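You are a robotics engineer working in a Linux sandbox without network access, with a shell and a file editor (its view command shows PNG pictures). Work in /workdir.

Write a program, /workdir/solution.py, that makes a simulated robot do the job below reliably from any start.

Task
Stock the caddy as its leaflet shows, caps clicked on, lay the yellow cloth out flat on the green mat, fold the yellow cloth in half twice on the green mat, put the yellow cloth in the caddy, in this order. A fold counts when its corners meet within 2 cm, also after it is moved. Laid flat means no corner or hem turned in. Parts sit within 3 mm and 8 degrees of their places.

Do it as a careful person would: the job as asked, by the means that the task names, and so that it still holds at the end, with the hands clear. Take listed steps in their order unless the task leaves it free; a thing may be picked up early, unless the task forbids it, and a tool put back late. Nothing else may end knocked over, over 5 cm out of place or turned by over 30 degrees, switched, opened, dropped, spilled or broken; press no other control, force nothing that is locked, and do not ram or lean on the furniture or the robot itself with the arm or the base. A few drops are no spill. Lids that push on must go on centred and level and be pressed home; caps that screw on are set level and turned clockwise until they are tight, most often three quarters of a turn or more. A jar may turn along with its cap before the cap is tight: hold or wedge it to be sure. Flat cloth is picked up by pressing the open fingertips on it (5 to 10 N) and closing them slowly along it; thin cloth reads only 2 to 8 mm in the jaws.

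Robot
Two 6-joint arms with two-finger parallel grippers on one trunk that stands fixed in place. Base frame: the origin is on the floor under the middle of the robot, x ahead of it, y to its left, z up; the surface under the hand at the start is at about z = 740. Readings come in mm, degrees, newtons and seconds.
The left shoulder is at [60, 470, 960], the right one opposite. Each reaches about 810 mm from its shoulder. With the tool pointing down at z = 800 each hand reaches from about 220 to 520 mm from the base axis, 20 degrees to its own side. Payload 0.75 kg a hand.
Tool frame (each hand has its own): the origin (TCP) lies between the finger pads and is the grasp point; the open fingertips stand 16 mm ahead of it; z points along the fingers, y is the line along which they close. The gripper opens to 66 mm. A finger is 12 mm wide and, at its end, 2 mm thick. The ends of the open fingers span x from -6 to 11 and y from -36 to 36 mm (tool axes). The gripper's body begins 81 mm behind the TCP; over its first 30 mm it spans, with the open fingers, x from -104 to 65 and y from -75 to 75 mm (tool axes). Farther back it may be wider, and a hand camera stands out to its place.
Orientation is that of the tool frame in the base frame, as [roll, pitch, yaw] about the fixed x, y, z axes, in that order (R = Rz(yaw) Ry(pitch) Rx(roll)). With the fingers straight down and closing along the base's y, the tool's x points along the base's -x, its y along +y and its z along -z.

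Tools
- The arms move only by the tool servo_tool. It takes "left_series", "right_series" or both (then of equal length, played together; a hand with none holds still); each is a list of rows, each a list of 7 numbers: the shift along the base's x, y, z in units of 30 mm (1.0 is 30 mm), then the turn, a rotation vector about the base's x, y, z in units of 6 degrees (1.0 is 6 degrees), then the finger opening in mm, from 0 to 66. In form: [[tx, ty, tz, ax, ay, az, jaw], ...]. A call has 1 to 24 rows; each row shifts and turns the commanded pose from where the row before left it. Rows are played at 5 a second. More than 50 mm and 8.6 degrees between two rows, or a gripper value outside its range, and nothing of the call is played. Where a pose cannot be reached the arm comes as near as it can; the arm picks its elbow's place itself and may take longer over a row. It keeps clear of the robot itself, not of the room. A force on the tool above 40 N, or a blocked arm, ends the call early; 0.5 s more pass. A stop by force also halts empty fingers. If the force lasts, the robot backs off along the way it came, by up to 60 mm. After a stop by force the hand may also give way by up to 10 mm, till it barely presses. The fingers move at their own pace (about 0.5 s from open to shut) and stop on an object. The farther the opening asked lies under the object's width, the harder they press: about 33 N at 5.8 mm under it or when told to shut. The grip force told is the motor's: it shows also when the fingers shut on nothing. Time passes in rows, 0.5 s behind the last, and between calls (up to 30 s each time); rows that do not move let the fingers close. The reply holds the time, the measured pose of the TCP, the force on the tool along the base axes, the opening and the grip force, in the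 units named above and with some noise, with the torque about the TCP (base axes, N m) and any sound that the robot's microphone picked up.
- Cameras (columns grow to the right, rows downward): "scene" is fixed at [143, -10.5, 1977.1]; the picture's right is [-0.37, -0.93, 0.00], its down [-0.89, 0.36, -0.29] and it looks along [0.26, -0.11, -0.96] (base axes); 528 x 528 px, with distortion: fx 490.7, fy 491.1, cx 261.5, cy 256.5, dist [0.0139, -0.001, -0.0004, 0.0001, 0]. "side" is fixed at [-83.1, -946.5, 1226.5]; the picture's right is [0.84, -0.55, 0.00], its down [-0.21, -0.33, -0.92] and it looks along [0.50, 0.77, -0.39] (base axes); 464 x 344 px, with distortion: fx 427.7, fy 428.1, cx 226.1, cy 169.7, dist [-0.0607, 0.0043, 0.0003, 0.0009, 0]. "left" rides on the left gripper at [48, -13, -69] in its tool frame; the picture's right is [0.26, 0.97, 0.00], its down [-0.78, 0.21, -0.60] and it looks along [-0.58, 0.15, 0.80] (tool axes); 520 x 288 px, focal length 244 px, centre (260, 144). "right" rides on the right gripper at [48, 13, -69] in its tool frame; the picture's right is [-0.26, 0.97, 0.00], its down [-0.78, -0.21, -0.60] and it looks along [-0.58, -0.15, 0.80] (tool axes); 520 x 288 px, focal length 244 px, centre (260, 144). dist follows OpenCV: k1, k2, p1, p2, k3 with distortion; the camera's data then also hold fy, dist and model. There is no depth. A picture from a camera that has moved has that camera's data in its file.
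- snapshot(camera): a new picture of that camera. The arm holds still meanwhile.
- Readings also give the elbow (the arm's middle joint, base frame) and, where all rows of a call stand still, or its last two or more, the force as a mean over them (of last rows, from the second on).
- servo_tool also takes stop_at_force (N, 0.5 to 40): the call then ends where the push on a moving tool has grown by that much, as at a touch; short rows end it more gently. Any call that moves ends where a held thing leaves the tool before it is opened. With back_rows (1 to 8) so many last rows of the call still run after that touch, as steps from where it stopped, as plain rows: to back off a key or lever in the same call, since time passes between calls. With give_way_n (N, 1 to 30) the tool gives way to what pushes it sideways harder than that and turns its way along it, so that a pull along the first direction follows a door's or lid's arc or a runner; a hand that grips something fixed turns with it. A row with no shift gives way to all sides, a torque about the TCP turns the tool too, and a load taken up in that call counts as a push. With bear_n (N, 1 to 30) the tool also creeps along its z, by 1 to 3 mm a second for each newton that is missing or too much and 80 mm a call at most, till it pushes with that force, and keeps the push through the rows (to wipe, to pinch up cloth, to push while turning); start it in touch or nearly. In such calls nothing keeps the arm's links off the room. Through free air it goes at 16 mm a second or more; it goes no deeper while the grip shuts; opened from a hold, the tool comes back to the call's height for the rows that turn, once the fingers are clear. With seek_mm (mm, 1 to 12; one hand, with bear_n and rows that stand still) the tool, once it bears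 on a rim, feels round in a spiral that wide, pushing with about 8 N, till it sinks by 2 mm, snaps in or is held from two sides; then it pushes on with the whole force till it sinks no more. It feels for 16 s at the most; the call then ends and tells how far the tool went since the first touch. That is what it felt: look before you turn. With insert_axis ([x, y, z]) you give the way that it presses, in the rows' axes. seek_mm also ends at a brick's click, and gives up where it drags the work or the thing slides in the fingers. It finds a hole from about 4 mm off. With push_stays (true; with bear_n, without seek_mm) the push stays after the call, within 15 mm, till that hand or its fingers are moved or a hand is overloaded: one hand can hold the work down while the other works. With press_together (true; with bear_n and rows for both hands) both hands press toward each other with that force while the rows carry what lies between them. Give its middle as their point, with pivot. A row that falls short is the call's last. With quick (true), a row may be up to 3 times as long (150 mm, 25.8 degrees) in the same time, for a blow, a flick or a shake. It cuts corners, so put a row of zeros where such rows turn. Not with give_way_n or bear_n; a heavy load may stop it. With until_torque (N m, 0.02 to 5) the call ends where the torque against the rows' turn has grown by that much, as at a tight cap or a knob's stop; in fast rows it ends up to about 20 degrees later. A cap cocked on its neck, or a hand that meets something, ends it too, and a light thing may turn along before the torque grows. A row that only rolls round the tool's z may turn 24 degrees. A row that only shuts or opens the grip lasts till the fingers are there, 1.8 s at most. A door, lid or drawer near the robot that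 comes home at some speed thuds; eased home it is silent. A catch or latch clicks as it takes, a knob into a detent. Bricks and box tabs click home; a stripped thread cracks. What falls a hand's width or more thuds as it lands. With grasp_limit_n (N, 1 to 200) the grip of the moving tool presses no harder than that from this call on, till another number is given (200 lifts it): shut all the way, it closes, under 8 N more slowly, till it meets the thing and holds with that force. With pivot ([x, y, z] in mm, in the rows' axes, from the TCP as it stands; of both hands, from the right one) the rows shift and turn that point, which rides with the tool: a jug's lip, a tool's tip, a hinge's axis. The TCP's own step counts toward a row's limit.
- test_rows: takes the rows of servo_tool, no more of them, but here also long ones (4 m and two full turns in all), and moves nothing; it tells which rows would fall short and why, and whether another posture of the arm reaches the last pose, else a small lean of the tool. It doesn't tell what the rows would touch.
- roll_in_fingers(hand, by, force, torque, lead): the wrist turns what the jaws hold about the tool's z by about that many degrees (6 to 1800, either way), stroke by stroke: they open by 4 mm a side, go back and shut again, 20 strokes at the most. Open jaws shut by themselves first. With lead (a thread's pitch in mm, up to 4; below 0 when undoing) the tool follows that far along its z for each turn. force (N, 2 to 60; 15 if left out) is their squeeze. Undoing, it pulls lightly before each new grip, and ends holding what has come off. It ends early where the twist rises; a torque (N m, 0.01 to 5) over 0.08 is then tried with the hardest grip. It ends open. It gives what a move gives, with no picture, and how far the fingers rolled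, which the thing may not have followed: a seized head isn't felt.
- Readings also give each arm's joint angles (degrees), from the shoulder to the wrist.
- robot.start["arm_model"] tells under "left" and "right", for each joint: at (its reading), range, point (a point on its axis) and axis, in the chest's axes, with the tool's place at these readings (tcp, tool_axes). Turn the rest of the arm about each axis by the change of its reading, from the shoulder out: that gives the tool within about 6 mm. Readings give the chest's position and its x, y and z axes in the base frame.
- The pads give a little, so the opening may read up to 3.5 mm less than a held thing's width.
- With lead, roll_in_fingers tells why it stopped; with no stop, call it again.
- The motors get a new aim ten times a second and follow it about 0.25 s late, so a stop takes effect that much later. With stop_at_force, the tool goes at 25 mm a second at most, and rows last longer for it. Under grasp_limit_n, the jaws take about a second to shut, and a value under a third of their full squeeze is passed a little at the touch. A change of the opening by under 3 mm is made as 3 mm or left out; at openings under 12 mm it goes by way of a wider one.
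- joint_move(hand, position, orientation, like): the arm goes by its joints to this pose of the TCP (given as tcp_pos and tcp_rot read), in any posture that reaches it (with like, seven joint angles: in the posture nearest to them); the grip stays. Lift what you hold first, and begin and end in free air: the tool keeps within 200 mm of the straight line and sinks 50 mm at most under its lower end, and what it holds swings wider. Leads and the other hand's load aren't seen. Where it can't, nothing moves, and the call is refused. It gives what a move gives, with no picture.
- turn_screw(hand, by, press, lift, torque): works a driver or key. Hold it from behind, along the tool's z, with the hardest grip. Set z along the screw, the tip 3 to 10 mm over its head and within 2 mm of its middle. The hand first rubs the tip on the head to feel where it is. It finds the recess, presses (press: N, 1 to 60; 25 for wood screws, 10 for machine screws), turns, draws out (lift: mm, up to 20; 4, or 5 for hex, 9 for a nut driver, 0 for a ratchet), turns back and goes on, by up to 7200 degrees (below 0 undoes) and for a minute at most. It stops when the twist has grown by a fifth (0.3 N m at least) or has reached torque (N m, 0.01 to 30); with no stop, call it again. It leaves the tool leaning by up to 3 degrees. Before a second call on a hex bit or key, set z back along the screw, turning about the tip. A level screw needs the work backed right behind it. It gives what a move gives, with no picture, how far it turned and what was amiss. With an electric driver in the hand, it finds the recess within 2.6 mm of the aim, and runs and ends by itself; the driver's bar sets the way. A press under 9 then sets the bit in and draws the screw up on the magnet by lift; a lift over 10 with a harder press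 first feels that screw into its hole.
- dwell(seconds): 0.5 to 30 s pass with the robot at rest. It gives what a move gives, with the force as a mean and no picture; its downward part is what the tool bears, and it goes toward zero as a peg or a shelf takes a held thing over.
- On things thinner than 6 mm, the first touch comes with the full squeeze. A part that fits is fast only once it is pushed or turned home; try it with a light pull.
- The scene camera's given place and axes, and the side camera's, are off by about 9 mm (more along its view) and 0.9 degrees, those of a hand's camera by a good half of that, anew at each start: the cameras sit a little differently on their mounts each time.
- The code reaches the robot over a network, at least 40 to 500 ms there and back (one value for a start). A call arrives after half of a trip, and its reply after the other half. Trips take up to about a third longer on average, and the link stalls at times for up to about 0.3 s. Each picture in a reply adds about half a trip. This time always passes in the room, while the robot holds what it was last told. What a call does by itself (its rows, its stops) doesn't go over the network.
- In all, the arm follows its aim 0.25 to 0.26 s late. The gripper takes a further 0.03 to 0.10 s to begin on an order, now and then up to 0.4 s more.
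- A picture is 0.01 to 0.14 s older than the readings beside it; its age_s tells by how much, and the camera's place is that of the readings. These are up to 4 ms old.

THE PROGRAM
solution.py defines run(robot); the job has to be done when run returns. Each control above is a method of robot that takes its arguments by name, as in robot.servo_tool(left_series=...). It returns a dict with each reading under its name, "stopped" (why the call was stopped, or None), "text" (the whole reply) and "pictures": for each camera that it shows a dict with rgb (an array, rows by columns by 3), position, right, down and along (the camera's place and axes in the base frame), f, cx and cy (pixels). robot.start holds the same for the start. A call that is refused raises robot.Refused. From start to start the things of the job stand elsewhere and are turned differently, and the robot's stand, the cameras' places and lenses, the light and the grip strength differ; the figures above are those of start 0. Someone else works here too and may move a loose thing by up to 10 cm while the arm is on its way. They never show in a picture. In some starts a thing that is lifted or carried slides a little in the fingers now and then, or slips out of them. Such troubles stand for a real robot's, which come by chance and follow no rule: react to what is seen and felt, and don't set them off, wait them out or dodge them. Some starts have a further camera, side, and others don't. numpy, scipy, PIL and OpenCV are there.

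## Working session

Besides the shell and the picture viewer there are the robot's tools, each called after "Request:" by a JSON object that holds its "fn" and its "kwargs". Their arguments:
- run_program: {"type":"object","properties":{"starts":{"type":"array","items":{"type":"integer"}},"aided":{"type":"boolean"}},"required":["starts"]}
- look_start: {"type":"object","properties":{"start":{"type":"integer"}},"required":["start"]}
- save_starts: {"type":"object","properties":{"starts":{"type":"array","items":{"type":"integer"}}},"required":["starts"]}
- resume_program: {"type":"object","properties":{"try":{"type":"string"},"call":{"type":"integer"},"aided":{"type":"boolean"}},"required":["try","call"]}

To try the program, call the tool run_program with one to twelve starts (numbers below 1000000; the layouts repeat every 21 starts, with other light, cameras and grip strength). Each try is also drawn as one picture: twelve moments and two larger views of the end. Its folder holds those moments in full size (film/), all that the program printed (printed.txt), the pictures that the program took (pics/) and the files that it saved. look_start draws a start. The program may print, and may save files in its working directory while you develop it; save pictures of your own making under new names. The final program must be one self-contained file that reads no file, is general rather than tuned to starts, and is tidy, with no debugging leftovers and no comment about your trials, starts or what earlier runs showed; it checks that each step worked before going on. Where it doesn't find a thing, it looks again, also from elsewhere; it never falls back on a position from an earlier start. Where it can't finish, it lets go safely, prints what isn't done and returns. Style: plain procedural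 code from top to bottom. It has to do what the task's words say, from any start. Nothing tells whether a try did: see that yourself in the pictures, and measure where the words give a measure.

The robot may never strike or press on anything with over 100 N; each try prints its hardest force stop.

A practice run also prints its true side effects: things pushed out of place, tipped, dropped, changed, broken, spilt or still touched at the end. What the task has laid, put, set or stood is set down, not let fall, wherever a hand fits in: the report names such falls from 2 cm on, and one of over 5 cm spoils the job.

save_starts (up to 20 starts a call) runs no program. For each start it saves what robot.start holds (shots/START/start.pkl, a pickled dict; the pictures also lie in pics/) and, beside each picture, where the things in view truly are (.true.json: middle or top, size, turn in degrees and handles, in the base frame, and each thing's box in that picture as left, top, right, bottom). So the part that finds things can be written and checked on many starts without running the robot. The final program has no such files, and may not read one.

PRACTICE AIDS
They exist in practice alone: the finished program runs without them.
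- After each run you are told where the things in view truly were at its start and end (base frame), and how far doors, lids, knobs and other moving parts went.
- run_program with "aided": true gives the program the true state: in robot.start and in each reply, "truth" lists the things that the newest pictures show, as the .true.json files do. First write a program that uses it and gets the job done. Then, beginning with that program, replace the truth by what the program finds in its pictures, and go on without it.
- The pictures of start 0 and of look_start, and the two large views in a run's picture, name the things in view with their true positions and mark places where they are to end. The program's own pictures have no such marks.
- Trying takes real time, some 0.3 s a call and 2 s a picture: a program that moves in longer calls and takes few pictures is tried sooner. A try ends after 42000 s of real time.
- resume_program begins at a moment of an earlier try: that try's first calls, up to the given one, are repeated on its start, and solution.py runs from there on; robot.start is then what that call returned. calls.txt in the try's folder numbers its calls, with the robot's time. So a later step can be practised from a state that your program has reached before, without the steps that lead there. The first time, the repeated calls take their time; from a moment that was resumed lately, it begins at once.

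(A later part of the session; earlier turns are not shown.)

```bash
cd /workdir && cat src/fold.py
```

```text
# ---------------------------------------------------------------- spreading the cloth

TOP_OPENING = 46.0


def top_grips(hand, depth, tip, margin):
    """Pinches near a tip with both fingers well on the cloth, which take its top layer: cost, azimuth and pose of each."""
    places, grips = tip + grid(*[np.arange(-99, 100, 3)] * 2, 0), []
    for azimuth in radial(hand, tip) + np.arange(-120, 121, 15):
        ends = [side * TOP_OPENING / 2 * towards(azimuth + 90) for side in (-1, 1)]
        costs = np.linalg.norm(places - tip, axis=1) + sum(4 * np.maximum(0, margin - depth(places + end)) for end in ends)
        for lean in range(0, 41, 10):
            pose = tip_pose(places[costs.argmin()], azimuth, lean)
            grips.append((effort(hand, pose) + lean / 4 + (costs.min() - 45) / 3, azimuth, pose))
    return [grip for grip in grips if grip[0] < 100]


def tip_costs(outline):
    """The outline's tips: index, cost, and how nearly each lies at a place that was held last (0 to 1)."""
    return [(i, cost + 25 * (outline[i, 0] < S["front"] + 6),
             max((ramp(np.linalg.norm((outline[i] - place)[:2]), 105, 75) for place in S["held"]), default=0))
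            for i, cost in tips_of(outline)]


def likely_hems(outline, area):
    """Pairs of tips, the likeliest ends of a hem first: cost and both indices.

    On a cloth that is nearly open, a short side is a hem with a fold across it, and holding that would keep the fold."""
    tips, pairs, per_mm_short = tip_costs(outline), [], 0.15 + 0.65 * ramp(area, 0.62, 0.72)
    for a, cost_a, stale_a in tips:
        for b, cost_b, stale_b in tips:
            line = outline[b] - outline[a]
            length = np.linalg.norm(line)
            if 165 < length < SIDE + 18:
                off = np.cross(np.roll(outline, -a, 0)[:(b - a) % len(outline)] - outline[a], line)[:, 2] / length
                unlike_hem = min(0.7 * off.max() - 0.15 * off.min(), 60) + per_mm_short * abs(SIDE - length)
                (least, corner), (most, _) = sorted([(cost_a, a), (cost_b, b)])
                halving = unit(outline[corner - 20] + outline[(corner + 20) % len(outline)] - 2 * outline[corner])
                diagonal = ramp(abs(halving @ line) / length, 0.88, 0.96) * ramp(least, 35, 20)
                pairs.append((unlike_hem + 1.4 * least + 0.6 * most + 40 * diagonal
                              + 60 * stale_a * stale_b + 14 * (stale_a + stale_b), a, b))
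    return sorted(pairs)


def best_pair(chart, margin):
    """Poses for both hands at the likeliest ends of a hem that they can reach, or None."""
    outline, depth, known, lowest, best = outline_of(chart), depth_map(chart), {}, 260, None
    for cost, *ends in likely_hems(outline, area_of(chart))[:10]:
        for left, right in (ends, ends[::-1]):
            along = unit(outline[right] - outline[left])
            if cost < lowest and along[1] < 0.35:
                options = []
                for (hand, side), i in zip(LEFTWARD.items(), (left, right)):
                    if (hand, i) not in known:
                        known[hand, i] = top_grips(hand, depth, outline[i], margin)
                    options.append([(grip_cost + abs(wrap(azimuth - heading(side * along))) / 6, pose)
                                    for grip_cost, azimuth, pose in known[hand, i]])
                choices = [(cost + 0.4 * (a[0] + b[0]), {"left": a[1], "right": b[1]}) for a in options[0] for b in options[1]]
                lowest, best = next((choice for choice in sorted(choices, key=lambda choice: choice[0])
                                     if choice[0] < lowest and keep_apart(choice[1])), (lowest, best))
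    dbg("  hem", round(lowest), best is not None)
    return best


def best_tip(chart):
    """The pose for the one hand that best takes a tip of the cloth."""
    outline, depth = outline_of(chart), depth_map(chart)
    options = [(cost + 30 * stale + 0.7 * grip_cost + 60 * (hand == "right"), {hand: pose})
               for i, cost, stale in tip_costs(outline) for hand in HANDS
               for grip_cost, _, pose in top_grips(hand, depth, outline[i], 18)]
    if not options:
        raise Stuck("the cloth lies out of reach")
    return min(options, key=lambda option: option[0])[1]


def take_tips(poses):
    """Pinches the cloth at these poses, once more with a hand that has missed it. True if all hold it."""
    if not touch_down(poses, 6):
        return False
    close_on_cloth(poses)
    for hand, pose in poses.items():
        if not holds(hand):
            let_go([hand], TOP_OPENING + 8, 5)
            pinch({hand: pose}, 8)
    return all(holds(hand) for hand in poses)


def trail_out(hand):
    """Lifts the cloth by the tip that one hand holds and trails it out on the mat beside the caddy. True if it did."""
    tip, R = tip_of(hand), tool_pose(hand)[1]
    start = on_mat(112, max(165, -80 - S["caddy"][1]))
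    if hand == "left":
        path = [place for place, _ in trail(start + 352 * towards(81), towards(81), 320)]
    else:
        path = [start + [60, 30, 220], start + [30, 90, 35]]
    poses = [carried(hand, place, tool_frame(radial(hand, place), 0)) for place in path]
    if not (go(hand, carried(hand, tip + 70 * UP, R), carried(hand, at(tip, TABLE + 220), R), *poses, step=32) and holds(hand)):
        return False
    S["held"] = [tip_of(hand)]
    let_go([hand])
    return True


def laying_way(direction, half):
    """The stations that lay the cloth out along a direction, within reach and clear of the stocked caddy, or None.

    They end with a short step back, lest the strip of cloth beyond the pinches be dragged under."""
    for aside in int(max(281, 146 + half)) + np.arange(0, 40, 8):
        end = on_mat(305 if direction[0] > 0 else 80, aside)
        path = [place for place, _ in trail(end, direction, 250)[:4]] + [
            end - back * direction + height * UP for back, height in ((45, 56), (0, 45), (10, 18), (14, 5))]
        way = [line_poses(place, 0, half) for place in path]
        p, R = way[-1]["right"]
        if R[2, 2] < -0.68 and clearance(GRIPPER @ R.T + p) > 11:
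            return way
    return None


def undo_pinches(direction):
    """Opens the fingers while they press on the cloth and move on, which draws the pinched pleats flat again."""
    follow({hand: [shifted(tool_pose(hand), (TABLE + 2 - tip_of(hand)[2]) * UP)] for hand in HANDS})
    press(HANDS, 3)
    follow({hand: [shifted(tool_pose(hand), 36 * direction)] for hand in HANDS},
           step=10, jaws=dict.fromkeys(HANDS, TOP_OPENING), rest=1, push=-3 * UP)
    lift_off(HANDS)


def lay_out(middle, turn_over):
    """Lifts the cloth with both hands and lays it out, the held edge last. Returns the way that edge went, or None."""
    line, yaw, half = held_line()
    far, shift, stations = (line - middle) @ towards(yaw) > 0, on_mat(175, 285) - line, []
    for share in np.linspace(0, 1, 6):
        frames = {hand: blend(tool_pose(hand), (line, LEVEL_HOLD[hand]), share)[1] for hand in HANDS}
        stations.append(line_poses(line + share * shift + (60 + 270 * share**0.5) * UP, yaw * (1 - share), half, frames))
    if not carry(stations):
        return None
    stretch()
    half = held_line()[2]
    away = bool(far != turn_over and half < SIDE / 2 and laying_way(towards(0), half))
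    direction, same_side_up = towards(0 if away else 180), away == far
    way = laying_way(direction, half)
    dbg("  lay", direction[0].round(), "same" if same_side_up else "over", "asked over" if turn_over else "")
    if not (way and carry(way if same_side_up else way[:-1], 26) and all(holds(hand) for hand in HANDS)):
        return None
    S["held"] = [tip_of(hand) for hand in HANDS]
    if same_side_up:
        undo_pinches(direction)
    else:
        let_go(HANDS)
    return direction


def smooth(corners, direction):
    """Draws the cloth against a direction by the two corners on that side, which pulls out the hem opposite."""
    pair = sorted(sorted(corners, key=lambda corner: corner @ direction)[:2], key=lambda corner: -corner[1])
    across, strokes = unit(pair[0] - pair[1]), {}
    length = 55 if direction[0] < 0 else np.clip(corners[:, 0].min() - S["front"], 20, 55)
    for (hand, side), corner in zip(LEFTWARD.items(), pair):
        start = corner + 24 * direction - 22 * side * across
        strokes[hand] = start, start - length * direction + 10 * side * across
    slide(strokes)


def corner_tips(outline, corners):
    """The outline's points that stick out farthest towards the corners, and how far each falls short of the others."""
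    tips = outline[np.argmax(outline @ (corners - corners.mean(0)).T, 0)]
    spans = np.linalg.norm(tips[:, None] - tips, axis=2).sum(1)
    return tips, np.maximum((np.median(spans) - spans) / 1.7, np.linalg.norm(corners - tips, axis=1))


def blunt_end(outline, corner, middle):
    """The outline's point nearest to where a corner should be, and the direction from there into the cloth."""
    edge = outline[np.linalg.norm(outline - corner, axis=1).argmin()]
    return edge, unit(edge - corner + 10 * unit(middle - corner))


def rub_corner(outline, corner, middle):
    """Rubs a blunt corner inwards, which rolls out what is tucked under it, and then outwards."""
    edge, inward = blunt_end(outline, corner, middle)
    stroke = [edge + by * inward for by in (11, 2 * np.linalg.norm(edge - corner) + 28, 2)]
    dbg("  rub", corner.round(), np.linalg.norm(edge - corner).round(), edge.round())
    slide({min(HANDS, key=lambda hand: stance(hand, stroke, radial(hand, edge))): stroke}, 4)


def iron_corner(outline, corner, middle):
    """Brushes a curled corner outwards and presses it flat, with a fingertip on either side of its crease."""
    edge, inward = blunt_end(outline, corner, middle)
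    gap = np.linalg.norm(edge - corner)
    crease = corner + max(gap, 12) * inward
    run_up, height = (2 * gap + 6, 5) if gap > 9 else (20, 10)
    (cost, lean), azimuth, hand = min(
        (np.add(stance(hand, [crease, crease + run_up * inward], heading(inward) + side + by), [abs(by) / 3, 0]).tolist(),
         heading(inward) + side + by, hand) for hand in HANDS for side in (-90, 90) for by in (0, -20, 20, -42, 42))
    pose = tip_pose(crease, azimuth, lean)
    dbg("  iron", hand, round(cost), lean, round(azimuth), corner.round(), round(gap, 1))
    if cost < 110 and hover({hand: shifted(pose, run_up * inward)}, 9):
        if (go(hand, *[shifted(pose, run_up * inward + z * UP) for z in (30, height)], step=26)
                and go(hand, shifted(pose, 3.5 * UP), shifted(pose, UP), step=8)):
            press([hand], 8)
        lift_off([hand])
        swing({hand: PARKED[hand]}, OPEN)


def lift_and_lay(views, middle, chart, one_handed, turn_over):
    """Takes the cloth by a hem, or else by one tip, and lays it down more open, keeping off the places held last.

    Returns the direction in which it was laid if both hands did so."""
    poses = not one_handed and best_pair(chart, 12 if area_of(chart) > 0.56 else 16) or best_tip(chart)
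    dbg("  grips", [(h, (p + R @ FINGERTIP).round()[:2], round(heading(np.cross(R[:, 1], UP)))) for h, (p, R) in poses.items()])
    swing({hand: PARKED[hand] for hand in HANDS if hand not in poses})
    if not hover(poses, TOP_OPENING):
        S["held"] += [pose[0] for pose in poses.values()]
        return None
    if has_moved(views, middle, poses):
        S["held"] = []
        return None
    if not take_tips(poses):
        S["held"] += [pose[0] for hand, pose in poses.items() if not holds(hand)]
        let_go(poses)
        return None
    direction = lay_out(middle, turn_over) if len(poses) == 2 else None
    if direction is None and not (len(poses) == 1 and trail_out(*poses)):
        dbg("fold: dropped", [reading(h, "gripper_width") for h in HANDS])
        set_down(poses)
        S["held"] = []
    return direction


def out_of_square(corners):
    return abs(np.linalg.norm(corners[0] - corners[2]) - np.linalg.norm(corners[1] - corners[3]))


def over_caddy(place):
    return (np.abs(to_caddy(place)[:2]) < CADDY_HIGH[:2] + 10).all()


def take_out_of_caddy(middle, attempt):
    """Pinches the cloth where it lies in the caddy, at another place with each attempt, and puts it back on the mat."""
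    place = to_caddy(middle) + 60 * towards(90 + 137 * attempt)
    place = from_caddy(TRAY_MIDDLE + np.clip(place - TRAY_MIDDLE, -45, 45) * [1, 1, 0]) + 8 * UP
    poses = {"right": tip_pose(place, S["caddy"][2], 10)}
    swing({"left": PARKED["left"]})
    if hover(poses, OPEN) and pinch(poses, 10):
        go("right", shifted(tool_pose("right"), 230 * UP))
        trail_out("right")
    set_down(poses)
    S["held"] = []


def spread_cloth():
    """Lays the cloth out flat. Returns its corners, with the views that show them.

    The cloth keeps its creases. A corner that is creased under comes open only once the cloth lies the other way up."""
    direction, done, misses, near_misses = None, [], 0, 0
    for attempt in range(100):
        views, middle = find_cloth()
        chart = cloth_chart(views, middle, FLAT)
        area, outline = area_of(chart), outline_of(chart)
        corners, flaw = rectangle_of(outline)
        tips, gaps = corner_tips(outline, corners)
        shortfall, leeway = SIDE - sides_of(corners).min(), np.interp(near_misses, (0, 10, 40, 60), (0, 1, 2, 10))
        report("see %d" % attempt); dbg("  area", round(area, 2), "flaw", round(flaw, 1), sides_of(corners).round(), sides_of(tips).min().round(), gaps.round())
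        placed = np.abs(middle - on_mat(185, 300)).max() < 75 and to_caddy(corners)[:, 1].min() > CADDY_HIGH[1] + 8
        square = placed and shortfall < 9 + leeway and out_of_square(corners) < 20 + leeway
        sharp = sides_of(tips).min() > SIDE - 11 - leeway and max(flaw, gaps.max()) < 7.5 + leeway
        if square and sharp and done[-1:] == ["iron"]:
            return corners, views
        if LOG.t > S["until"]: break  # dev
        near_misses += area > 0.94
        strokes = done.count("smooth")
        spread_out = area > 0.9 and shortfall < 12 and (strokes or direction is None or square and sharp)
        if spread_out and gaps.max() > 11 and done.count("rub") < 2 + (gaps.max() > 22) and "iron" not in done:
            rub_corner(outline, corners[gaps.argmax()], middle)
            done.append("rub")
        elif spread_out and gaps.max() < 24 and done.count("iron") < 1 + (gaps.max() < 11):
            for i in np.flatnonzero((gaps > 5.5) | (np.arange(4) == np.argmax(corners @ towards(135)))):
                iron_corner(outline, corners[i], middle)
            done.append("iron")
        elif direction is not None and shortfall < 80 and area > (0.7, 0.88, 0.88, 2)[strokes] and not (square and "iron" in done):
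            smooth(corners, direction * (-1)**strokes)
            done.append("smooth")
        elif over_caddy(middle):
            take_out_of_caddy(middle, attempt)
        else:
            misses = 0 if area > 0.58 else misses + 1
            chart = chart if area > 0.78 else cloth_chart(views, middle, HEAPED)
            one_handed = area < 0.4 and not S["held"] or misses % 7 == 6
            direction, done = lift_and_lay(views, middle, chart, one_handed, "rub" in done and gaps.max() > 11), []
    raise Stuck("the cloth could not be laid out flat")


# ---------------------------------------------------------------- folding the cloth and putting it away

END_OPENING, SCOOP_OPENING = 56.0, 36.0


def side_of(corners, azimuth):
    """The middle of the side that faces an azimuth, and the direction from there into the cloth."""
    middles = (corners + np.roll(corners, -1, 0)) / 2
    i = np.argmax(middles @ towards(azimuth))
    return middles[i], unit(middles[i - 2] - middles[i])


def into_caddy(view):
    """The view with the caddy's walls left out, and with its pale floor standing in for the mat."""
    feet = from_caddy(np.array([[-1, -1, 0], [1, -1, 0], [1, 1, 0], [-1, 1, 0]]) * (CADDY_HIGH - 2))
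    walls = [np.vstack([ends, ends + CADDY_HIGH[2] * UP]) for ends in np.stack([feet, np.roll(feet, 1, 0)], 1)]
    return dict(blanked(view, walls, 2), maps={"mat": colour_map(view, "pale")})


def overshoot(corners):
    """How far the second fold, if it has just been made, has carried the upper corners past the lower ones."""
    if "lower corner" not in S:
        return 0
    corner, along = S.pop("lower corner")
    return (corner - corners[np.linalg.norm(corners - corner, axis=1).argmin()]) @ along


def top_layer_lag(corners):
    """Looks closely at the pad's loose corners. Returns how far the top one lies within the layers under it.

    The top layer is the plain surface that ends at the pad's outline or at the shadow under its own hem."""
    i, steps = np.argmax(corners @ towards(45)), np.arange(-55, 20.0)
    corner, axes = corners[i] + 12 * UP, [unit(corners[i] - corners[i - k]) for k in (1, 3)]
    view = peer_at(corner - 18 * sum(axes), [0, -1, -2])
    pixels = project(view, corner + steps[:, None, None] * axes[0] + steps[:, None] * axes[1])
    cloth = sample(colour_map(view, "cloth"), pixels) > 0.4
    shade = np.log(ndimage.gaussian_filter(sample(view["rgb"][..., :2].mean(2), pixels), 0.8) + 5)
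    plain = ndimage.binary_opening(cloth & (ndimage.grey_closing(shade, 9) - shade < 0.06), np.ones((9, 9)))
    if not plain.any():
        return np.inf
    top, all_layers = np.argwhere(largest_patch(plain)), np.argwhere(cloth)
    tip = top[top.sum(1).argmax()]
    dbg("  lag", all_layers[(all_layers > tip - 25).all(1)].max(0) - tip)
    return np.linalg.norm(all_layers[(all_layers > tip - 25).all(1)].max(0) - tip)


def see_folded(folds):
    """Looks at the cloth. Returns its corners and the views if it lies folded so many times with its edges flush."""
    views, middle = find_cloth()
    height = 2 + 4 * folds
    if over_caddy(middle):
        views, height = [into_caddy(view) for view in views], height + TRAY_MIDDLE[2]
    corners, flaw = rectangle_of(outline_of(cloth_chart(views, middle, (height,))))
    sides = np.sort(sides_of(corners)) - SIDE / np.array([2, 2, folds, folds])
    if folds == 1:
        excess = flaw - 10.5, -8 - sides.min(), sides[1] - 9, sides[3] - 14
    else:
        excess = flaw - 14, -13 - sides.min(), sides.max() - 16, overshoot(corners) - 14.5
    report("FOLD%d" % folds); dbg("  area", 0, "flaw", round(flaw, 1), sides_of(corners).round(), corners[:, :2].round().tolist(), np.round(excess))
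    return (corners, views) if max(excess) < S["leeway"] else None


def ready(poses, opening, corners, views):
    """Brings these hands over their poses. True if they have got there and the cloth still lies where it was seen."""
    swing({hand: PARKED[hand] for hand in HANDS if hand not in poses})
    return hover(poses, opening) and not has_moved(views, corners.mean(0), poses)


def fold_first(corners, views):
    """Pinches the middles of both side hems, so that the halves hang together, and lays them down. True if laid."""
    poses = {}
    for hand, side in LEFTWARD.items():
        edge, inward = side_of(corners, 90 * side)
        place = edge + 14 * inward - 0.5 * towards(0)
        poses[hand] = tip_pose(place, heading(inward), stance(hand, [place], heading(inward), GRIPPER)[1])
    if not ready(poses, PINCH_OPENING, corners, views):
        return False
    if not pinch(poses):
        let_go(HANDS)
        return False
    line, yaw, half = held_line()
    end = at([S["front"] + 48, max(0.4 * S["front"] + 16, S["caddy"][1] + 290)], TABLE)
    way = [line_poses(place, 0, half + 1, {hand: turn([0, -tilt, 0]) @ LEVEL_HOLD[hand] for hand in HANDS})
           for place, tilt in trail(end, towards(180), 125, 20, 70)]
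    level = {hand: turn(yaw * UP) @ LEVEL_HOLD[hand] for hand in HANDS}
    laid = (carry([line_poses(line + height * UP, yaw, half + 1, level) for height in (80, 165)] + way[:1], 24)
            and carry(way[1:], 20) and all(holds(hand) for hand in HANDS))
    shots()
    if laid:
        S["held"] = [tip_of(hand) for hand in HANDS]
        let_go(HANDS)
    else:
        set_down(HANDS)
    return laid


def end_grip(end, along):
    """For the left hand's pinch across the middle of the strip's end: its cost, its lean and its pose.

    The inner finger stands on the cloth, and a slight tilt brings the outer one down on the mat."""
    across = np.cross(along, UP)
    place = end + 18 * along + 6 * across
    cost, lean = min((lean + effort("left", tip_pose(place, heading(across), lean)), lean) for lean in range(0, 36, 5))
    p, R = tip_pose(place + 2 * UP, heading(across), lean)
    return cost, lean, pose_with(FINGERTIP, p + R @ FINGERTIP, turn(4.5 * across) @ R)


def take_end(pose, along):
    """Pins both layers with the inner finger and sweeps their hems up against it with the outer one. True if they are held."""
    if touch_down({"left": pose}, 2):
        shift_with_fingers("left", 20 * along - UP, np.arange(SHUT, END_OPENING - 3, 4)[::-1], grasp_limit_n=200)
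        still(["left"], [SHUT] * 2)
        dbg("pinch", [("left", tip_of("left"), reading("left", "gripper_width"))])
    if not holds("left"):
        let_go(["left"])
    return holds("left")


def fold_second(corners, views):
    """Takes the strip's right end by both hems and turns it over onto the left end. True if turned."""
    (end, along), far = side_of(corners, -90), side_of(corners, 90)[0]
    across = np.cross(along, UP)
    cost, lean, pose = end_grip(end, along)
    if cost > 150 or not ready({"left": pose}, END_OPENING, corners, views) or not take_end(pose, along):
        return False
    start = at(tip_of("left"), TABLE)
    goal = far - 27 * along + ((start - end) @ across + 4) * across
    report("pinched"); dbg("  lean", lean, "tip", (start - end).round(1), "end", end.round(), "far", far.round())
    # Too much lean would bring the tilted hand in line with the forearm, where the wrist cannot follow.
    arc = [carried("left", start + share * (goal - start) + height * UP,
                   turn(-tilt * across) @ turn(max(0, lean - 8) * min(1, 3 * share) * along) @ pose[1])
           for share, height, tilt in ((0.08, 40, 10), (0.28, 72, 25), (0.5, 80, 40), (0.72, 66, 50), (0.9, 38, 50), (1, 20, 50))]
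    bared = np.array([end + a * along + b * across for a in range(10, 46, 5) for b in range(-55, 56, 10)])
    both = go("left", *arc[:3], step=18) and holds("left") and shows_cloth(bared) < 0.15
    report("mid"); dbg("  left behind", shows_cloth(bared))
    if not (both and go("left", *arc[3:], step=18) and go("left", arc[-1]) and holds("left")):
        dbg("fold: back")
        go("left", *arc[2::-1], shifted(pose, 14 * UP), step=18)
        let_go(["left"])
        return False
    shots(); report("over"); dbg("  tip", tip_of("left"), tip_of("left") - goal)
    shift_with_fingers("left", -20 * tool_pose("left")[1][:, 1], (11, 21, 31, 41))
    go("left", shifted(tool_pose("left"), 55 * along), step=12)
    lift_off(["left"])
    shots(); report("open")
    S["lower corner"], S["held"] = (max(corners, key=lambda corner: corner @ (across - along)), along), []
    return True


def tilted(azimuth, tilt):
    """Fingers one above the other, tilted from straight down towards an azimuth, with the motor to the right of it."""
    return turn(tilt * towards(azimuth - 90)) @ tool_frame(azimuth - 90, 0)


def scoop(corners, views):
    """Slips the right hand's lower finger just under the folded edge and takes all four layers. True if it holds them."""
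    edge, inward = side_of(corners, -90)
    lower = FINGERTIP + [0, -SCOOP_OPENING / 2, 0]
    S["askew"] = min(range(0, -33, -8), key=lambda by: -by / 3 + effort(
        "right", pose_with(lower, edge + 12 * inward, tilted(heading(inward) + by, 50))))
    R = tilted(heading(inward) + S["askew"], 50)
    poses = {"right": pose_with(lower, edge - 10 * inward, R)}
    p = poses["right"][0]
    dbg("  scoop", S["askew"], strain("right", shifted(poses["right"], 20 * inward)), wrist_span("right", poses["right"]), clearance(GRIPPER @ R.T + p))
    if clearance(GRIPPER @ R.T + p) < 4 or not ready(poses, SCOOP_OPENING, corners, views):
        return False
    for bite in (6.5, 11) if touch_down(poses, 3) else ():
        for _ in range(2):
            p, R = tool_pose("right")
            go("right", (p + (edge + bite * inward - p - R @ lower) * [1, 1, 0], R), step=8, push=-0.5 * UP)
        dbg("  scooped", tool_pose("right")[0] + tool_pose("right")[1] @ lower - edge)
        if close_on_cloth(poses) and reading("right", "gripper_width") > 3.1:
            return True
        still(poses, np.linspace(12, SCOOP_OPENING, 4))
    let_go(poses)
    return False


def draw_into_caddy(views):
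    """Trails the held pad over the caddy's wall and lays it on the floor inside. True if it was held to the end."""
    caddy, score = search_caddy(views[0], S["caddy"], 120)
    dbg("  caddy", caddy - S["caddy"], round(score, 2))
    if score > 0.7 and np.linalg.norm((caddy - S["caddy"])[:2]) > 14:
        S["caddy"] = caddy
    tip, azimuth = tip_of("right"), S["caddy"][2] + 90
    stations = [(tip - 25 * towards(azimuth) + 20 * UP, 50)] + [
        (from_caddy(np.array([TRAY_MIDDLE[0], y, height])), tilt)
        for y, height, tilt in ((min(to_caddy(tip)[1] - 110, 150), 72, 48), (10, 72, 42), (-25, 58, 36), (-52, 38, 30), (-64, 24, 30))]
    way = [carried("right", place, turn(-10 * towards(azimuth) * (i > 1)) @ tilted(azimuth + S["askew"], tilt))
           for i, (place, tilt) in enumerate(stations)]
    done = go("right", *way[:2], step=20)
    shots(); report("hang")
    done = done and go("right", *way[2:], step=16) and holds("right")
    shots(); report("laid"); dbg("  tip", to_caddy(tip_of("right")))
    if done:
        let_go(["right"], 24)
    else:
        set_down(["right"])
    return done


def lies_in_caddy(corners):
    return (np.abs(to_caddy(corners) - TRAY_MIDDLE)[:, :2] < TRAY_HALF + 5).all()


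def put_in_caddy(corners, views):
    return lies_in_caddy(corners) or scoop(corners, views) and draw_into_caddy(views)


def again_until(step, seen, look_again):
    """Tries a step on the cloth as it was seen, and while it fails, on the cloth as it is seen anew. True if it worked."""
    for _ in range(3):
        if not seen or step(*seen):
            return bool(seen)
        seen = look_again()
    return False


def stow_cloth():
    """Lays the cloth flat, folds it twice and puts it in the caddy; begins anew if a fold turns out askew."""
    for leeway in (0, 1, 2, 4, 8, 16):
        S["leeway"] = leeway
        if (again_until(fold_first, spread_cloth(), spread_cloth)
                and again_until(fold_second, see_folded(1), lambda: see_folded(1))
                and again_until(put_in_caddy, see_folded(2), lambda: see_folded(2))):
            seen = see_folded(2)
            if seen and lies_in_caddy(seen[0]) and top_layer_lag(seen[0]) < 18 + leeway:
                return
        dbg("fold: AGAIN")
    raise Stuck("the cloth could not be folded neatly and put in the caddy")
```

```bash
cd /workdir && cat src/motion.py src/survey.py src/cam.py
```

```text
# ---------------------------------------------------------------- moving the arms

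PLAY = np.array([0.05, 0.55, 0.45, 0.15, 0.15, 0.0])  # how far each joint trails its command through friction
STIFFNESS = np.array([5.0, 5, 4, 2.5, 2, 2.5])  # N m for each degree that a joint is held back


class Stuck(Exception):
    """The step at hand cannot be carried on."""


def call(tool, **arguments):
    try:
        reply = getattr(S["robot"], tool)(**arguments)
    except S["robot"].Refused as refusal:
        raise Stuck(f"{tool} was refused: {refusal}")
    if "time" in reply:
        S["reading"] = reply
    return reply


def reading(hand, name):
    return S["reading"][f"{hand}_{name}"]


def read_joints(hand):
    mirror = 1 if hand == "right" else -1
    return np.delete(reading(hand, "joint angles"), 2) * np.array([mirror, 1, 1, mirror, 1, mirror])


def tool_pose(hand):
    """Where the tool truly is: the readings with the calibration applied."""
    q, model = read_joints(hand), S["model"][hand]
    p, R = chain(hand, q + model[:6])[2]
    return p + model[6:9] + reading(hand, "tcp_pos") - chain(hand, q)[2][0], R


def true_joints(hand):
    return joints_at(hand, tool_pose(hand), read_joints(hand))


def joints_at(hand, pose, near=None):
    return joints_for(hand, (pose[0] - S["model"][hand][6:9], pose[1]), near)


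def wrist_span(hand, pose):
    return np.linalg.norm(pose[0] - HAND_LENGTH * pose[1][:, 2] - SHOULDER[hand] - S["model"][hand][6:9])


def reachable(hand, pose):
    return within_limits(hand, joints_at(hand, pose))


def command_for(hand, q):
    """The pose to ask for so that the joints stand at q, against their friction and the push that is wanted."""
    axes, points, (tcp, _) = chain(hand, q)
    give = np.cross(axes, tcp - points) @ S["push"][hand] / 1000 / STIFFNESS
    return chain(hand, q - S["model"][hand][:6] + PLAY * S["play"][hand] + give)[2]


def rows_for(hand, joints, push=None):
    """Rows that lead a hand from where it is through these joint angles, building up a push (N) on the way."""
    q, rows = true_joints(hand), []
    last = command_for(hand, q)
    pushes = np.linspace(S["push"][hand], np.zeros(3) if push is None else push, len(joints) + 1)[1:]
    for goal, S["push"][hand] in zip(joints, pushes):
        S["play"][hand] = np.clip(S["play"][hand] + (goal - q) / 0.15, -1, 1)
        q, pose = goal, command_for(hand, goal)
        rows.append(np.r_[(pose[0] - last[0]) / 30, turn_vector(pose[1] @ last[1].T) / 6, S["jaw"][hand]])
        last = pose
    return np.array(rows)


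def send(rows, **options):
    """Plays rows for one hand or both. True if all of them ran."""
    count = len(next(iter(rows.values())))
    split = {hand: [] for hand in rows}
    for i in range(count):
        parts = max(int(max(np.linalg.norm(r[i, :3]) * 30 / 49, np.linalg.norm(r[i, 3:6]) * 6 / 8.4)) + 1
                    for r in rows.values())
        for hand, r in rows.items():
            split[hand] += [[float(v) for v in (*(r[i, :6] / parts), r[i, 6])]] * parts
    for first in range(0, len(next(iter(split.values()))), 24):
        series = {hand + "_series": r[first:first + 24] for hand, r in split.items()}
        reply = call("servo_tool", **series, **options)
        S["sounds"] += " ".join(str(value) for key, value in reply.items() if "sound" in key or "heard" in key)
        if reply["stopped"] or any("out of reach" in key for key in reply):
            dbg("STOP", reply["stopped"], [(k, v) for k, v in reply.items() if "out of reach" in k])
            for hand in rows:
                S["play"][hand], S["push"][hand] = np.zeros(6), np.zeros(3)
            return False
    return True


def steps_between(a, b, step):
    turned = np.linalg.norm(turn_vector(b[1] @ a[1].T))
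    return int(max(np.linalg.norm(b[0] - a[0]) / step, turned / min(7.0, step / 3))) + 1


def follow(paths, step=38.0, jaws=None, rest=0, push=None, **options):
    """Moves hands in straight lines through their lists of poses, in time with each other, then rests for some rows."""
    S["jaw"].update(jaws or {})
    last = {hand: tool_pose(hand) for hand in paths}
    joints = {hand: [true_joints(hand)] for hand in paths}
    for goals in zip(*paths.values()):
        goals = dict(zip(paths, goals))
        count = max(steps_between(last[hand], goals[hand], step) for hand in paths)
        for hand in paths:
            for k in range(1, count + 1):
                joints[hand].append(joints_at(hand, blend(last[hand], goals[hand], k / count), joints[hand][-1]))
        last = goals
    return send({hand: rows_for(hand, q[1:] + q[-1:] * rest, push) for hand, q in joints.items()}, **options)


def go(hand, *poses, jaw=None, **options):
    return follow({hand: poses}, jaws=None if jaw is None else {hand: jaw}, **options)


def sweep(goals):
    """Moves hands by their joints, straight from where these stand to where they must. True if all rows ran."""
    ends = {hand: (true_joints(hand), joints_at(hand, pose)) for hand, pose in goals.items()}
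    count = 1
    for hand, (a, b) in ends.items():
        way = [chain(hand, a + (b - a) * s)[2] for s in np.linspace(0, 1, 7)]
        count = max(count, int(6 * max(max(np.linalg.norm(v[0] - u[0]) / 44,
                                           np.linalg.norm(turn_vector(v[1] @ u[1].T)) / 7.8)
                                       for u, v in zip(way, way[1:]))) + 1)
    shares = np.arange(1, count + 1)[:, None] / count
    return send({hand: rows_for(hand, a + (b - a) * shares) for hand, (a, b) in ends.items()})


def swing(goals, jaw=None):
    """Moves hands through free air by their joints, which also unwinds the wrists. True if they have got there."""
    def astray(hand):
        return np.abs(true_joints(hand) - joints_at(hand, goals[hand])).max()

    if jaw is not None:
        S["jaw"].update({hand: jaw for hand in goals})
    if goals and not sweep(goals):
        for hand in [*goals, *goals]:
            if astray(hand) > 4:
                sweep({hand: goals[hand]})
    for hand in goals:
        if astray(hand) > 25:
            q = joints_at(hand, goals[hand]) - S["model"][hand][:6]
            p, R = chain(hand, q)[2]
            mirror = 1 if hand == "right" else -1
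            like = np.insert(q * np.array([mirror, 1, 1, mirror, 1, mirror]), 2, 0.0)
            try:
                call("joint_move", hand=hand, position=p.tolist(), like=like.tolist(),
                     orientation=Rotation.from_matrix(R).as_euler("xyz", degrees=True).tolist())
            except Stuck:
                return False
    return all(astray(hand) < 8 for hand in goals)


def press(hands, force):
    """Has hands that touch something bear straight down on it with this force, without sliding."""
    return send({hand: rows_for(hand, [true_joints(hand)] * 3, -force * UP) for hand in hands})


def still(hands, jaws, **options):
    """Rows that only work the fingers, one for each opening in `jaws`."""
    for hand in hands:
        S["jaw"][hand] = jaws[-1]
    return send({hand: np.c_[np.zeros((len(jaws), 6)), jaws] for hand in hands}, **options)


def shifted(pose, by):
    return pose[0] + by, pose[1]


def pose_with(point, place, R):
    """The pose that brings a point given in the tool's frame to a place."""
    return place - R @ point, R


# ---------------------------------------------------------------- looking round

PARKED = {"left": (np.array([375.0, 430, 1010]), tool_frame(-15, 0)),
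          "right": (np.array([375.0, -480, 1010]), tool_frame(0, 0))}
# Views of the caddy: azimuth from the line from the shoulder, lean, distance, and the point looked at (caddy's x).
CALIBRATION_VIEWS = {"right": [(-20, 0, 440, 0), (-55, 0, 400, 0), (-25, 15, 300, 80), (10, 20, 320, 70),
                               (30, 0, 360, 20), (-5, -20, 380, 0)],
                     "left": [(0, 8, 450, 0), (-30, 15, 420, 0), (-8, 28, 390, 20), (9, 12, 420, 40)]}


def hidden_share(hand, pose, eye):
    """How much of the place of work an arm in this pose hides from an eye."""
    joints = [*chain(hand, joints_at(hand, pose))[1][1:4], pose[0]]
    arm = np.vstack([np.linspace(a, b, 8) for a, b in zip(joints, joints[1:])]) - eye
    places = np.vstack([grid(np.linspace(370, 660, 8), np.linspace(-400, -120, 8), TABLE),
                        grid(np.linspace(280, 600, 6), np.linspace(-110, 230, 6), TABLE)])
    rays = np.array([unit(place - eye) for place in places])
    return (np.linalg.norm(np.cross(arm[:, None], rays), axis=2).min(0) < 65).mean()


def plan_aside(eye):
    """Poses out of the scene camera's way for those arms that are in it when parked."""
    aside = {}
    for hand, side in LEFTWARD.items():
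        poses = [(at(SHOULDER[hand] + radius * towards(side * by), z), tool_frame(side * by, 0))
                 for by, radius, z in product((0, 35, 70), (315, 230), (1010, 1130))]
        shares = [hidden_share(hand, pose, eye) + 0.004 * i for i, pose in enumerate(poses)]
        if min(shares) < hidden_share(hand, PARKED[hand], eye) - 0.06:
            aside[hand] = poses[np.argmin(shares)]
    dbg("aside", aside)
    return aside


def overview():
    """The scene camera's view with the arms out of its way. They end parked."""
    swing(PARKED, OPEN)
    swing(S["aside"])
    view = look("scene")
    swing({hand: PARKED[hand] for hand in S["aside"]})
    return view


def radial(hand, point):
    return heading(point[:2] - SHOULDER[hand][:2])


def viewpoint(hand, target, azimuth, lean, distance, lowest=905.0):
    """A reachable pose from which the hand's camera has `target` between the fingers."""
    camera = camera_in_tool(hand)
    for _ in range(30):
        pose = pose_with(camera["t"] + distance * camera["R"][:, 2], target, tool_frame(azimuth, lean))
        if pose[0][2] < lowest:
            distance += 12
        elif np.linalg.norm(pose[0] - HAND_LENGTH * pose[1][:, 2] - SHOULDER[hand]) > 575:
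            lean, distance = lean + 2, distance + 4
        elif pose[0][0] < 270 or not reachable(hand, pose):
            lean -= 3
        else:
            break
    return pose


def look_from(hand, pose):
    swing({hand: pose}, OPEN)
    return look(hand)


def calibrate(hand, unsure):
    """Calibrates an arm on the caddy, whose place is unsure by so many mm. Returns the views, and how many fit well."""
    views, S["model"][hand] = [], np.zeros(15)
    for azimuth, lean, distance, x in CALIBRATION_VIEWS[hand]:
        target = from_caddy(np.array([x, 0.0, 10.0]))
        views.append(look_from(hand, viewpoint(hand, target, radial(hand, target) + azimuth, lean, distance)))
        if unsure and len(views) == 1:
            first_sight(views[0], S["caddy"], unsure)
    return calibrate_from(hand, views, unsure > 0)
# ---------------------------------------------------------------- cameras and outlines

def project(view, points):
    """Pixels (column, row) of points; those behind the camera go far off the picture."""
    c = (points - view["t"]) @ view["R"]
    depth = c[..., 2:]
    xy = np.where(depth > 5, c[..., :2] / np.maximum(depth, 5), 50.0)
    r2 = np.minimum((xy**2).sum(-1, keepdims=True), 1.5)
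    return xy * (1 + view["k"][0] * r2 + view["k"][1] * r2**2) * view["f"] + view["centre"]


def sample(image, pixels, outside=0.0, order=1):
    return ndimage.map_coordinates(image, [pixels[..., 1], pixels[..., 0]], order=order, cval=outside)


def raw_view(name, picture):
    """A picture with its camera as the robot reports it."""
    u, _, v = np.linalg.svd(np.array([picture["right"], picture["down"], picture["along"]], float).T)
    return {"name": name, "rgb": picture["rgb"], "R": u @ v, "t": np.array(picture["position"], float),
            "f": np.array([picture["f"], picture.get("fy", picture["f"])], float),
            "centre": np.array([picture["cx"], picture["cy"]]) - 0.5, "k": list(picture.get("dist", [0, 0]))[:2],
            "free": np.ones(picture["rgb"].shape[:2], np.float32)}


def nudged(view, x):
    """The view with its camera turned (x[:3]) and shifted (x[3:6]) in its own axes."""
    return dict(view, R=view["R"] @ turn(x[:3]), t=view["t"] + view["R"] @ x[3:6])


def line_samples(a, b, outward, step):
    """Rows of (point, tangent, outward direction) along a straight edge."""
    count = max(2, int(np.linalg.norm(b - a) / step))
    points = a + ((np.arange(count) + 0.5) / count)[:, None] * (b - a)
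    return np.c_[points, np.tile(np.r_[unit(b - a), outward], (count, 1))]


def box_outline(low, high, eye, step):
    """Samples of those edges of an upright box that form its outline seen from `eye`."""
    ends, out = np.array([low, high], float), []
    for along in range(3):
        i, j = (along + 1) % 3, (along + 2) % 3
        for si in (0, 1):
            for sj in (0, 1):
                if ((eye[i] > ends[si, i]) == si) == ((eye[j] > ends[sj, j]) == sj):
                    continue
                a, outward = ends[0].copy(), np.zeros(3)
                a[i], a[j] = ends[si, i], ends[sj, j]
                outward[i], outward[j] = 2 * si - 1, 2 * sj - 1
                b = a.copy()
                b[along] = ends[1, along]
                out.append(line_samples(a, b, outward, step))
    return np.vstack(out)


def find_edges(view, image, samples, radius, least):
    """Searches across each sample for the place where `image` rises outwards.

    Returns the pixels found, the outline's normals and which samples found an edge."""
    points = samples[:, :3]
    start = project(view, points)
    along = project(view, points + 0.5 * samples[:, 3:6]) - start
    along /= np.maximum(np.linalg.norm(along, axis=1, keepdims=True), 1e-9)
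    normal = along[:, ::-1] * [1, -1]
    normal *= np.sign(((project(view, points + 0.5 * samples[:, 6:9]) - start) * normal).sum(1))[:, None]
    steps = np.arange(-radius - 1, radius + 1.01, 0.5)
    line = start[:, None] + steps[:, None] * normal[:, None]
    profile = sum(sample(image, line + k * along[:, None], np.nan) for k in (-1, 0, 1)) / 3
    free = sample(view["free"], line, order=0)
    rise = np.nan_to_num(profile[:, 2:] - profile[:, :-2]) * free[:, 1:-1]
    steps = steps[1:-1]
    row = np.arange(len(points))
    best = np.clip((rise * np.exp(-0.7 * (steps / radius)**2)).argmax(1), 1, len(steps) - 2)
    before, peak, after = rise[row, best - 1], rise[row, best], rise[row, best + 1]
    offset = steps[best] + 0.5 * np.clip(0.5 * (before - after) / np.minimum(before - 2 * peak + after, -1e-6), -1, 1)
    found = (peak > least) & (free[:, len(steps) // 2 + 1] > 0) & (peak >= before) & (peak >= after)
    return start + offset[:, None] * normal, normal, found


def edge_errors(view, points, pixels, normals):
    return ((project(view, points) - pixels) * normals).sum(1)
```

```bash
cd /workdir && cat fake.py t88.py strip.py b.sh exp/g3.py; cat exp/g1.py | head -60
```

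```text
# kinematic stand-in for smoke tests: poses follow rows, pictures come from a stored run
from offl import *
import offl,time
class Kin:
    Refused=RuntimeError
    def __init__(s,rep,pics_): s.rep=dict(rep); s.pics=pics_; s.q={h:np.delete(rep[h+'_joint angles'],2)*np.array([m,1,1,m,1,m]) for h,m in(('left',-1),('right',1))}; s.w=4.0
    def servo_tool(s,**kw):
        for h,m in (('left',-1),('right',1)):
            if h+'_series' not in kw: continue
            assert 1<=len(kw[h+'_series'])<=24
            p,R=chain(h,s.q[h])[2]
            for r in kw[h+'_series']:
                r=np.array(r); assert np.isfinite(r).all() and 0<=r[6]<=66,r
                p=p+30*r[:3];R=turn(6*r[3:6])@R; s.q[h]=joints_for(h,(p,R),s.q[h])
            s.rep[h+'_joint angles']=np.insert(s.q[h]*np.array([m,1,1,m,1,m]),2,0); s.rep[h+'_tcp_pos']=chain(h,s.q[h])[2][0]; s.rep[h+'_gripper_width']=max(r[6],s.w)
        s.rep['stopped']=None; return dict(s.rep)
    def snapshot(s,camera): return {'pictures':{camera:s.pics[camera]}}
    def test_rows(s,**k): return {}
def stage(run,n):
    L=load(run)
    with open(run+'/state.pkl','rb') as f:
        while True:
            try: k,v=pickle.load(f)
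            except EOFError: break
            if k<=n: st=v
    rep=[r for i,_,_,r in L if i<=n and 'time' in r][-1]; P={}
    for i,_,_,r in L:
        if i<=n: P.update(r.get('pictures') or {})
    S.clear();S.update(st[0]);S.update(robot=Kin(rep,P),reading=rep,fingers=dict.fromkeys(HANDS),until=1e9,leeway=0);S.setdefault('held',[])
offl.report=lambda t:print(t); offl.shots=lambda:0; offl.QUIET=False; offl.true_off=lambda n:None
class LOG: t=0
offl.LOG=LOG
from fake import *
stage('runs/054_start83',306)
t=time.time();views,middle=find_cloth();print(middle,time.time()-t)
chart=cloth_chart(views,middle,FLAT);corners=rectangle_of(outline_of(chart))[0]
offl.has_moved=lambda *a:False
for over in (0,1,0):
    print(lift_and_lay(views,middle,chart,False,bool(over)),S['held'])
print(lift_and_lay(views,middle,chart,True,False),S['held'])
stage('runs/054_start83',363)
seen=see_folded(2);print(seen and seen[0]); S['leeway']=99; seen=see_folded(2)
S['robot'].w=2.5;print(scoop(*seen));S['robot'].w=4.5;print(put_in_caddy(*seen))
stage('runs/054_start83',398);S['leeway']=99; seen=see_folded(2);t=time.time();print(top_layer_lag(seen[0]),time.time()-t)
take_out_of_caddy(seen[0].mean(0),0); draw_back()
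# strip.py [out]: src without the development lines -> final file
import ast,sys,re
DEV={'dbg','report','shots'}
src=''.join(open(f'/workdir/src/{m}.py').read().rstrip('\n')+'\n\n\n' for m in 'kin cam motion calib survey parts stock cloth fold main'.split())
lines=src.split('\n');drop=set(i for i,l in enumerate(lines) if l.endswith('# dev'))
keep=set()
for node in ast.walk(ast.parse(src)):
    if isinstance(node,ast.stmt) and not hasattr(node,'body'):
        dev=isinstance(node,ast.Expr) and isinstance(node.value,ast.Call) and getattr(node.value.func,'id','') in DEV
        (drop if dev else keep).update(range(node.lineno-1,node.end_lineno))
for i in sorted(drop&keep):
    if not lines[i].endswith('# dev'): print('MIXED',lines[i])
out='\n'.join(l for i,l in enumerate(lines) if i not in drop)
out=re.sub(r'\n{4,}','\n\n\n',out).strip('\n')+'\n'
out=open('/workdir/src/head.txt').read()+out
tree=ast.parse(out)
names=[n.id for n in ast.walk(tree) if isinstance(n,ast.Name) and isinstance(n.ctx,ast.Load)]
for n in tree.body:
    ds=[n.name] if isinstance(n,(ast.FunctionDef,ast.ClassDef)) else [t.id for a in getattr(n,'targets',[]) for t in ast.walk(a) if isinstance(t,ast.Name)]
    for d in ds:
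        if d not in names and d!='run': print('unused',d)
    if isinstance(n,ast.FunctionDef):
        st={x.id for x in ast.walk(n) if isinstance(x,ast.Name) and isinstance(x.ctx,ast.Store)}|{a.arg for x in ast.walk(n) if isinstance(x,ast.arguments) for a in x.args}
        ld={x.id for x in ast.walk(n) if isinstance(x,ast.Name) and isinstance(x.ctx,ast.Load)}
        if st-ld-{'_'}: print('unused in',n.name,st-ld-{'_'})
for k in set(re.findall(r'S\["([^"]+)"\]',out)):
    if out.count(f'"{k}"')<2 and f'{k}=' not in out: print('S key once',k)
open(sys.argv[1] if len(sys.argv)>1 else '/workdir/final.py','w').write(out)
print(len(out.split('\n')),'lines; longest',max(map(len,out.split('\n'))))
#!/bin/sh
# b.sh exp/x.py : library + experiment -> solution.py
cd /workdir; L=""; for m in kin cam motion calib survey parts stock cloth fold main; do [ -f src/$m.py ] && L="$L src/$m.py"; done
python3 build.py $L "$@"
python3 lint.py
def run(robot):
    setup(robot)
    S.update(until=1450)
    for name in PROFILES:
        try: stock(name)
        except Stuck as e: print(e)
        dbg("DONE", name, true_off(name))
    rise("right", 930); print('stocked',S['seated'])
    try: stow_cloth(); print('stowed')
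    except Stuck as e: print(e)
    draw_back(); shots(); report('END')
NAMES=dict(bottle='blue spray bottle',tube='swab tube',brush='yellow dusting brush',puffer='red air puffer',cap='orange spray cap',lid='green swab lid')
KNOWN={}
def remember():
    for t in LOG.truth or []: KNOWN[t['name']]=t
def true_off(name):
    t,c=true(NAMES[name]),true('white cleaning')
    if t and c: return (np.array(t['centre'])-c['centre'])[:2]-HOLES[CLOSES.get(name,name)],t['centre'][2]-height_of(name)/2-740-SEAT_HEIGHT[name],t.get('tilt')
def W(p):
    return from_caddy(np.array(p,float)-at(KNOWN['c0'],TABLE),KNOWN.get('caddy0'))
def report(tag):
    remember(); c=KNOWN.get('yellow cloth')
    if c and 'c0' in KNOWN: dbg(tag,W(c['own_corners']).round().astype(int).tolist(),c['lies_open'],c['top_z'],[reading(h,'gripper_width') for h in HANDS])
    else: dbg(tag,[[0,0,740]],0,740)
def shots():
    look('scene')
    try: look('side')
    except Stuck: pass
def setup(robot):
    begin(robot); remember(); prepare(); remember()
    if 'white cleaning caddy' in KNOWN: KNOWN['c0']=KNOWN['white cleaning caddy']['centre'][:2]; KNOWN['caddy0']=S['caddy'].copy()
```

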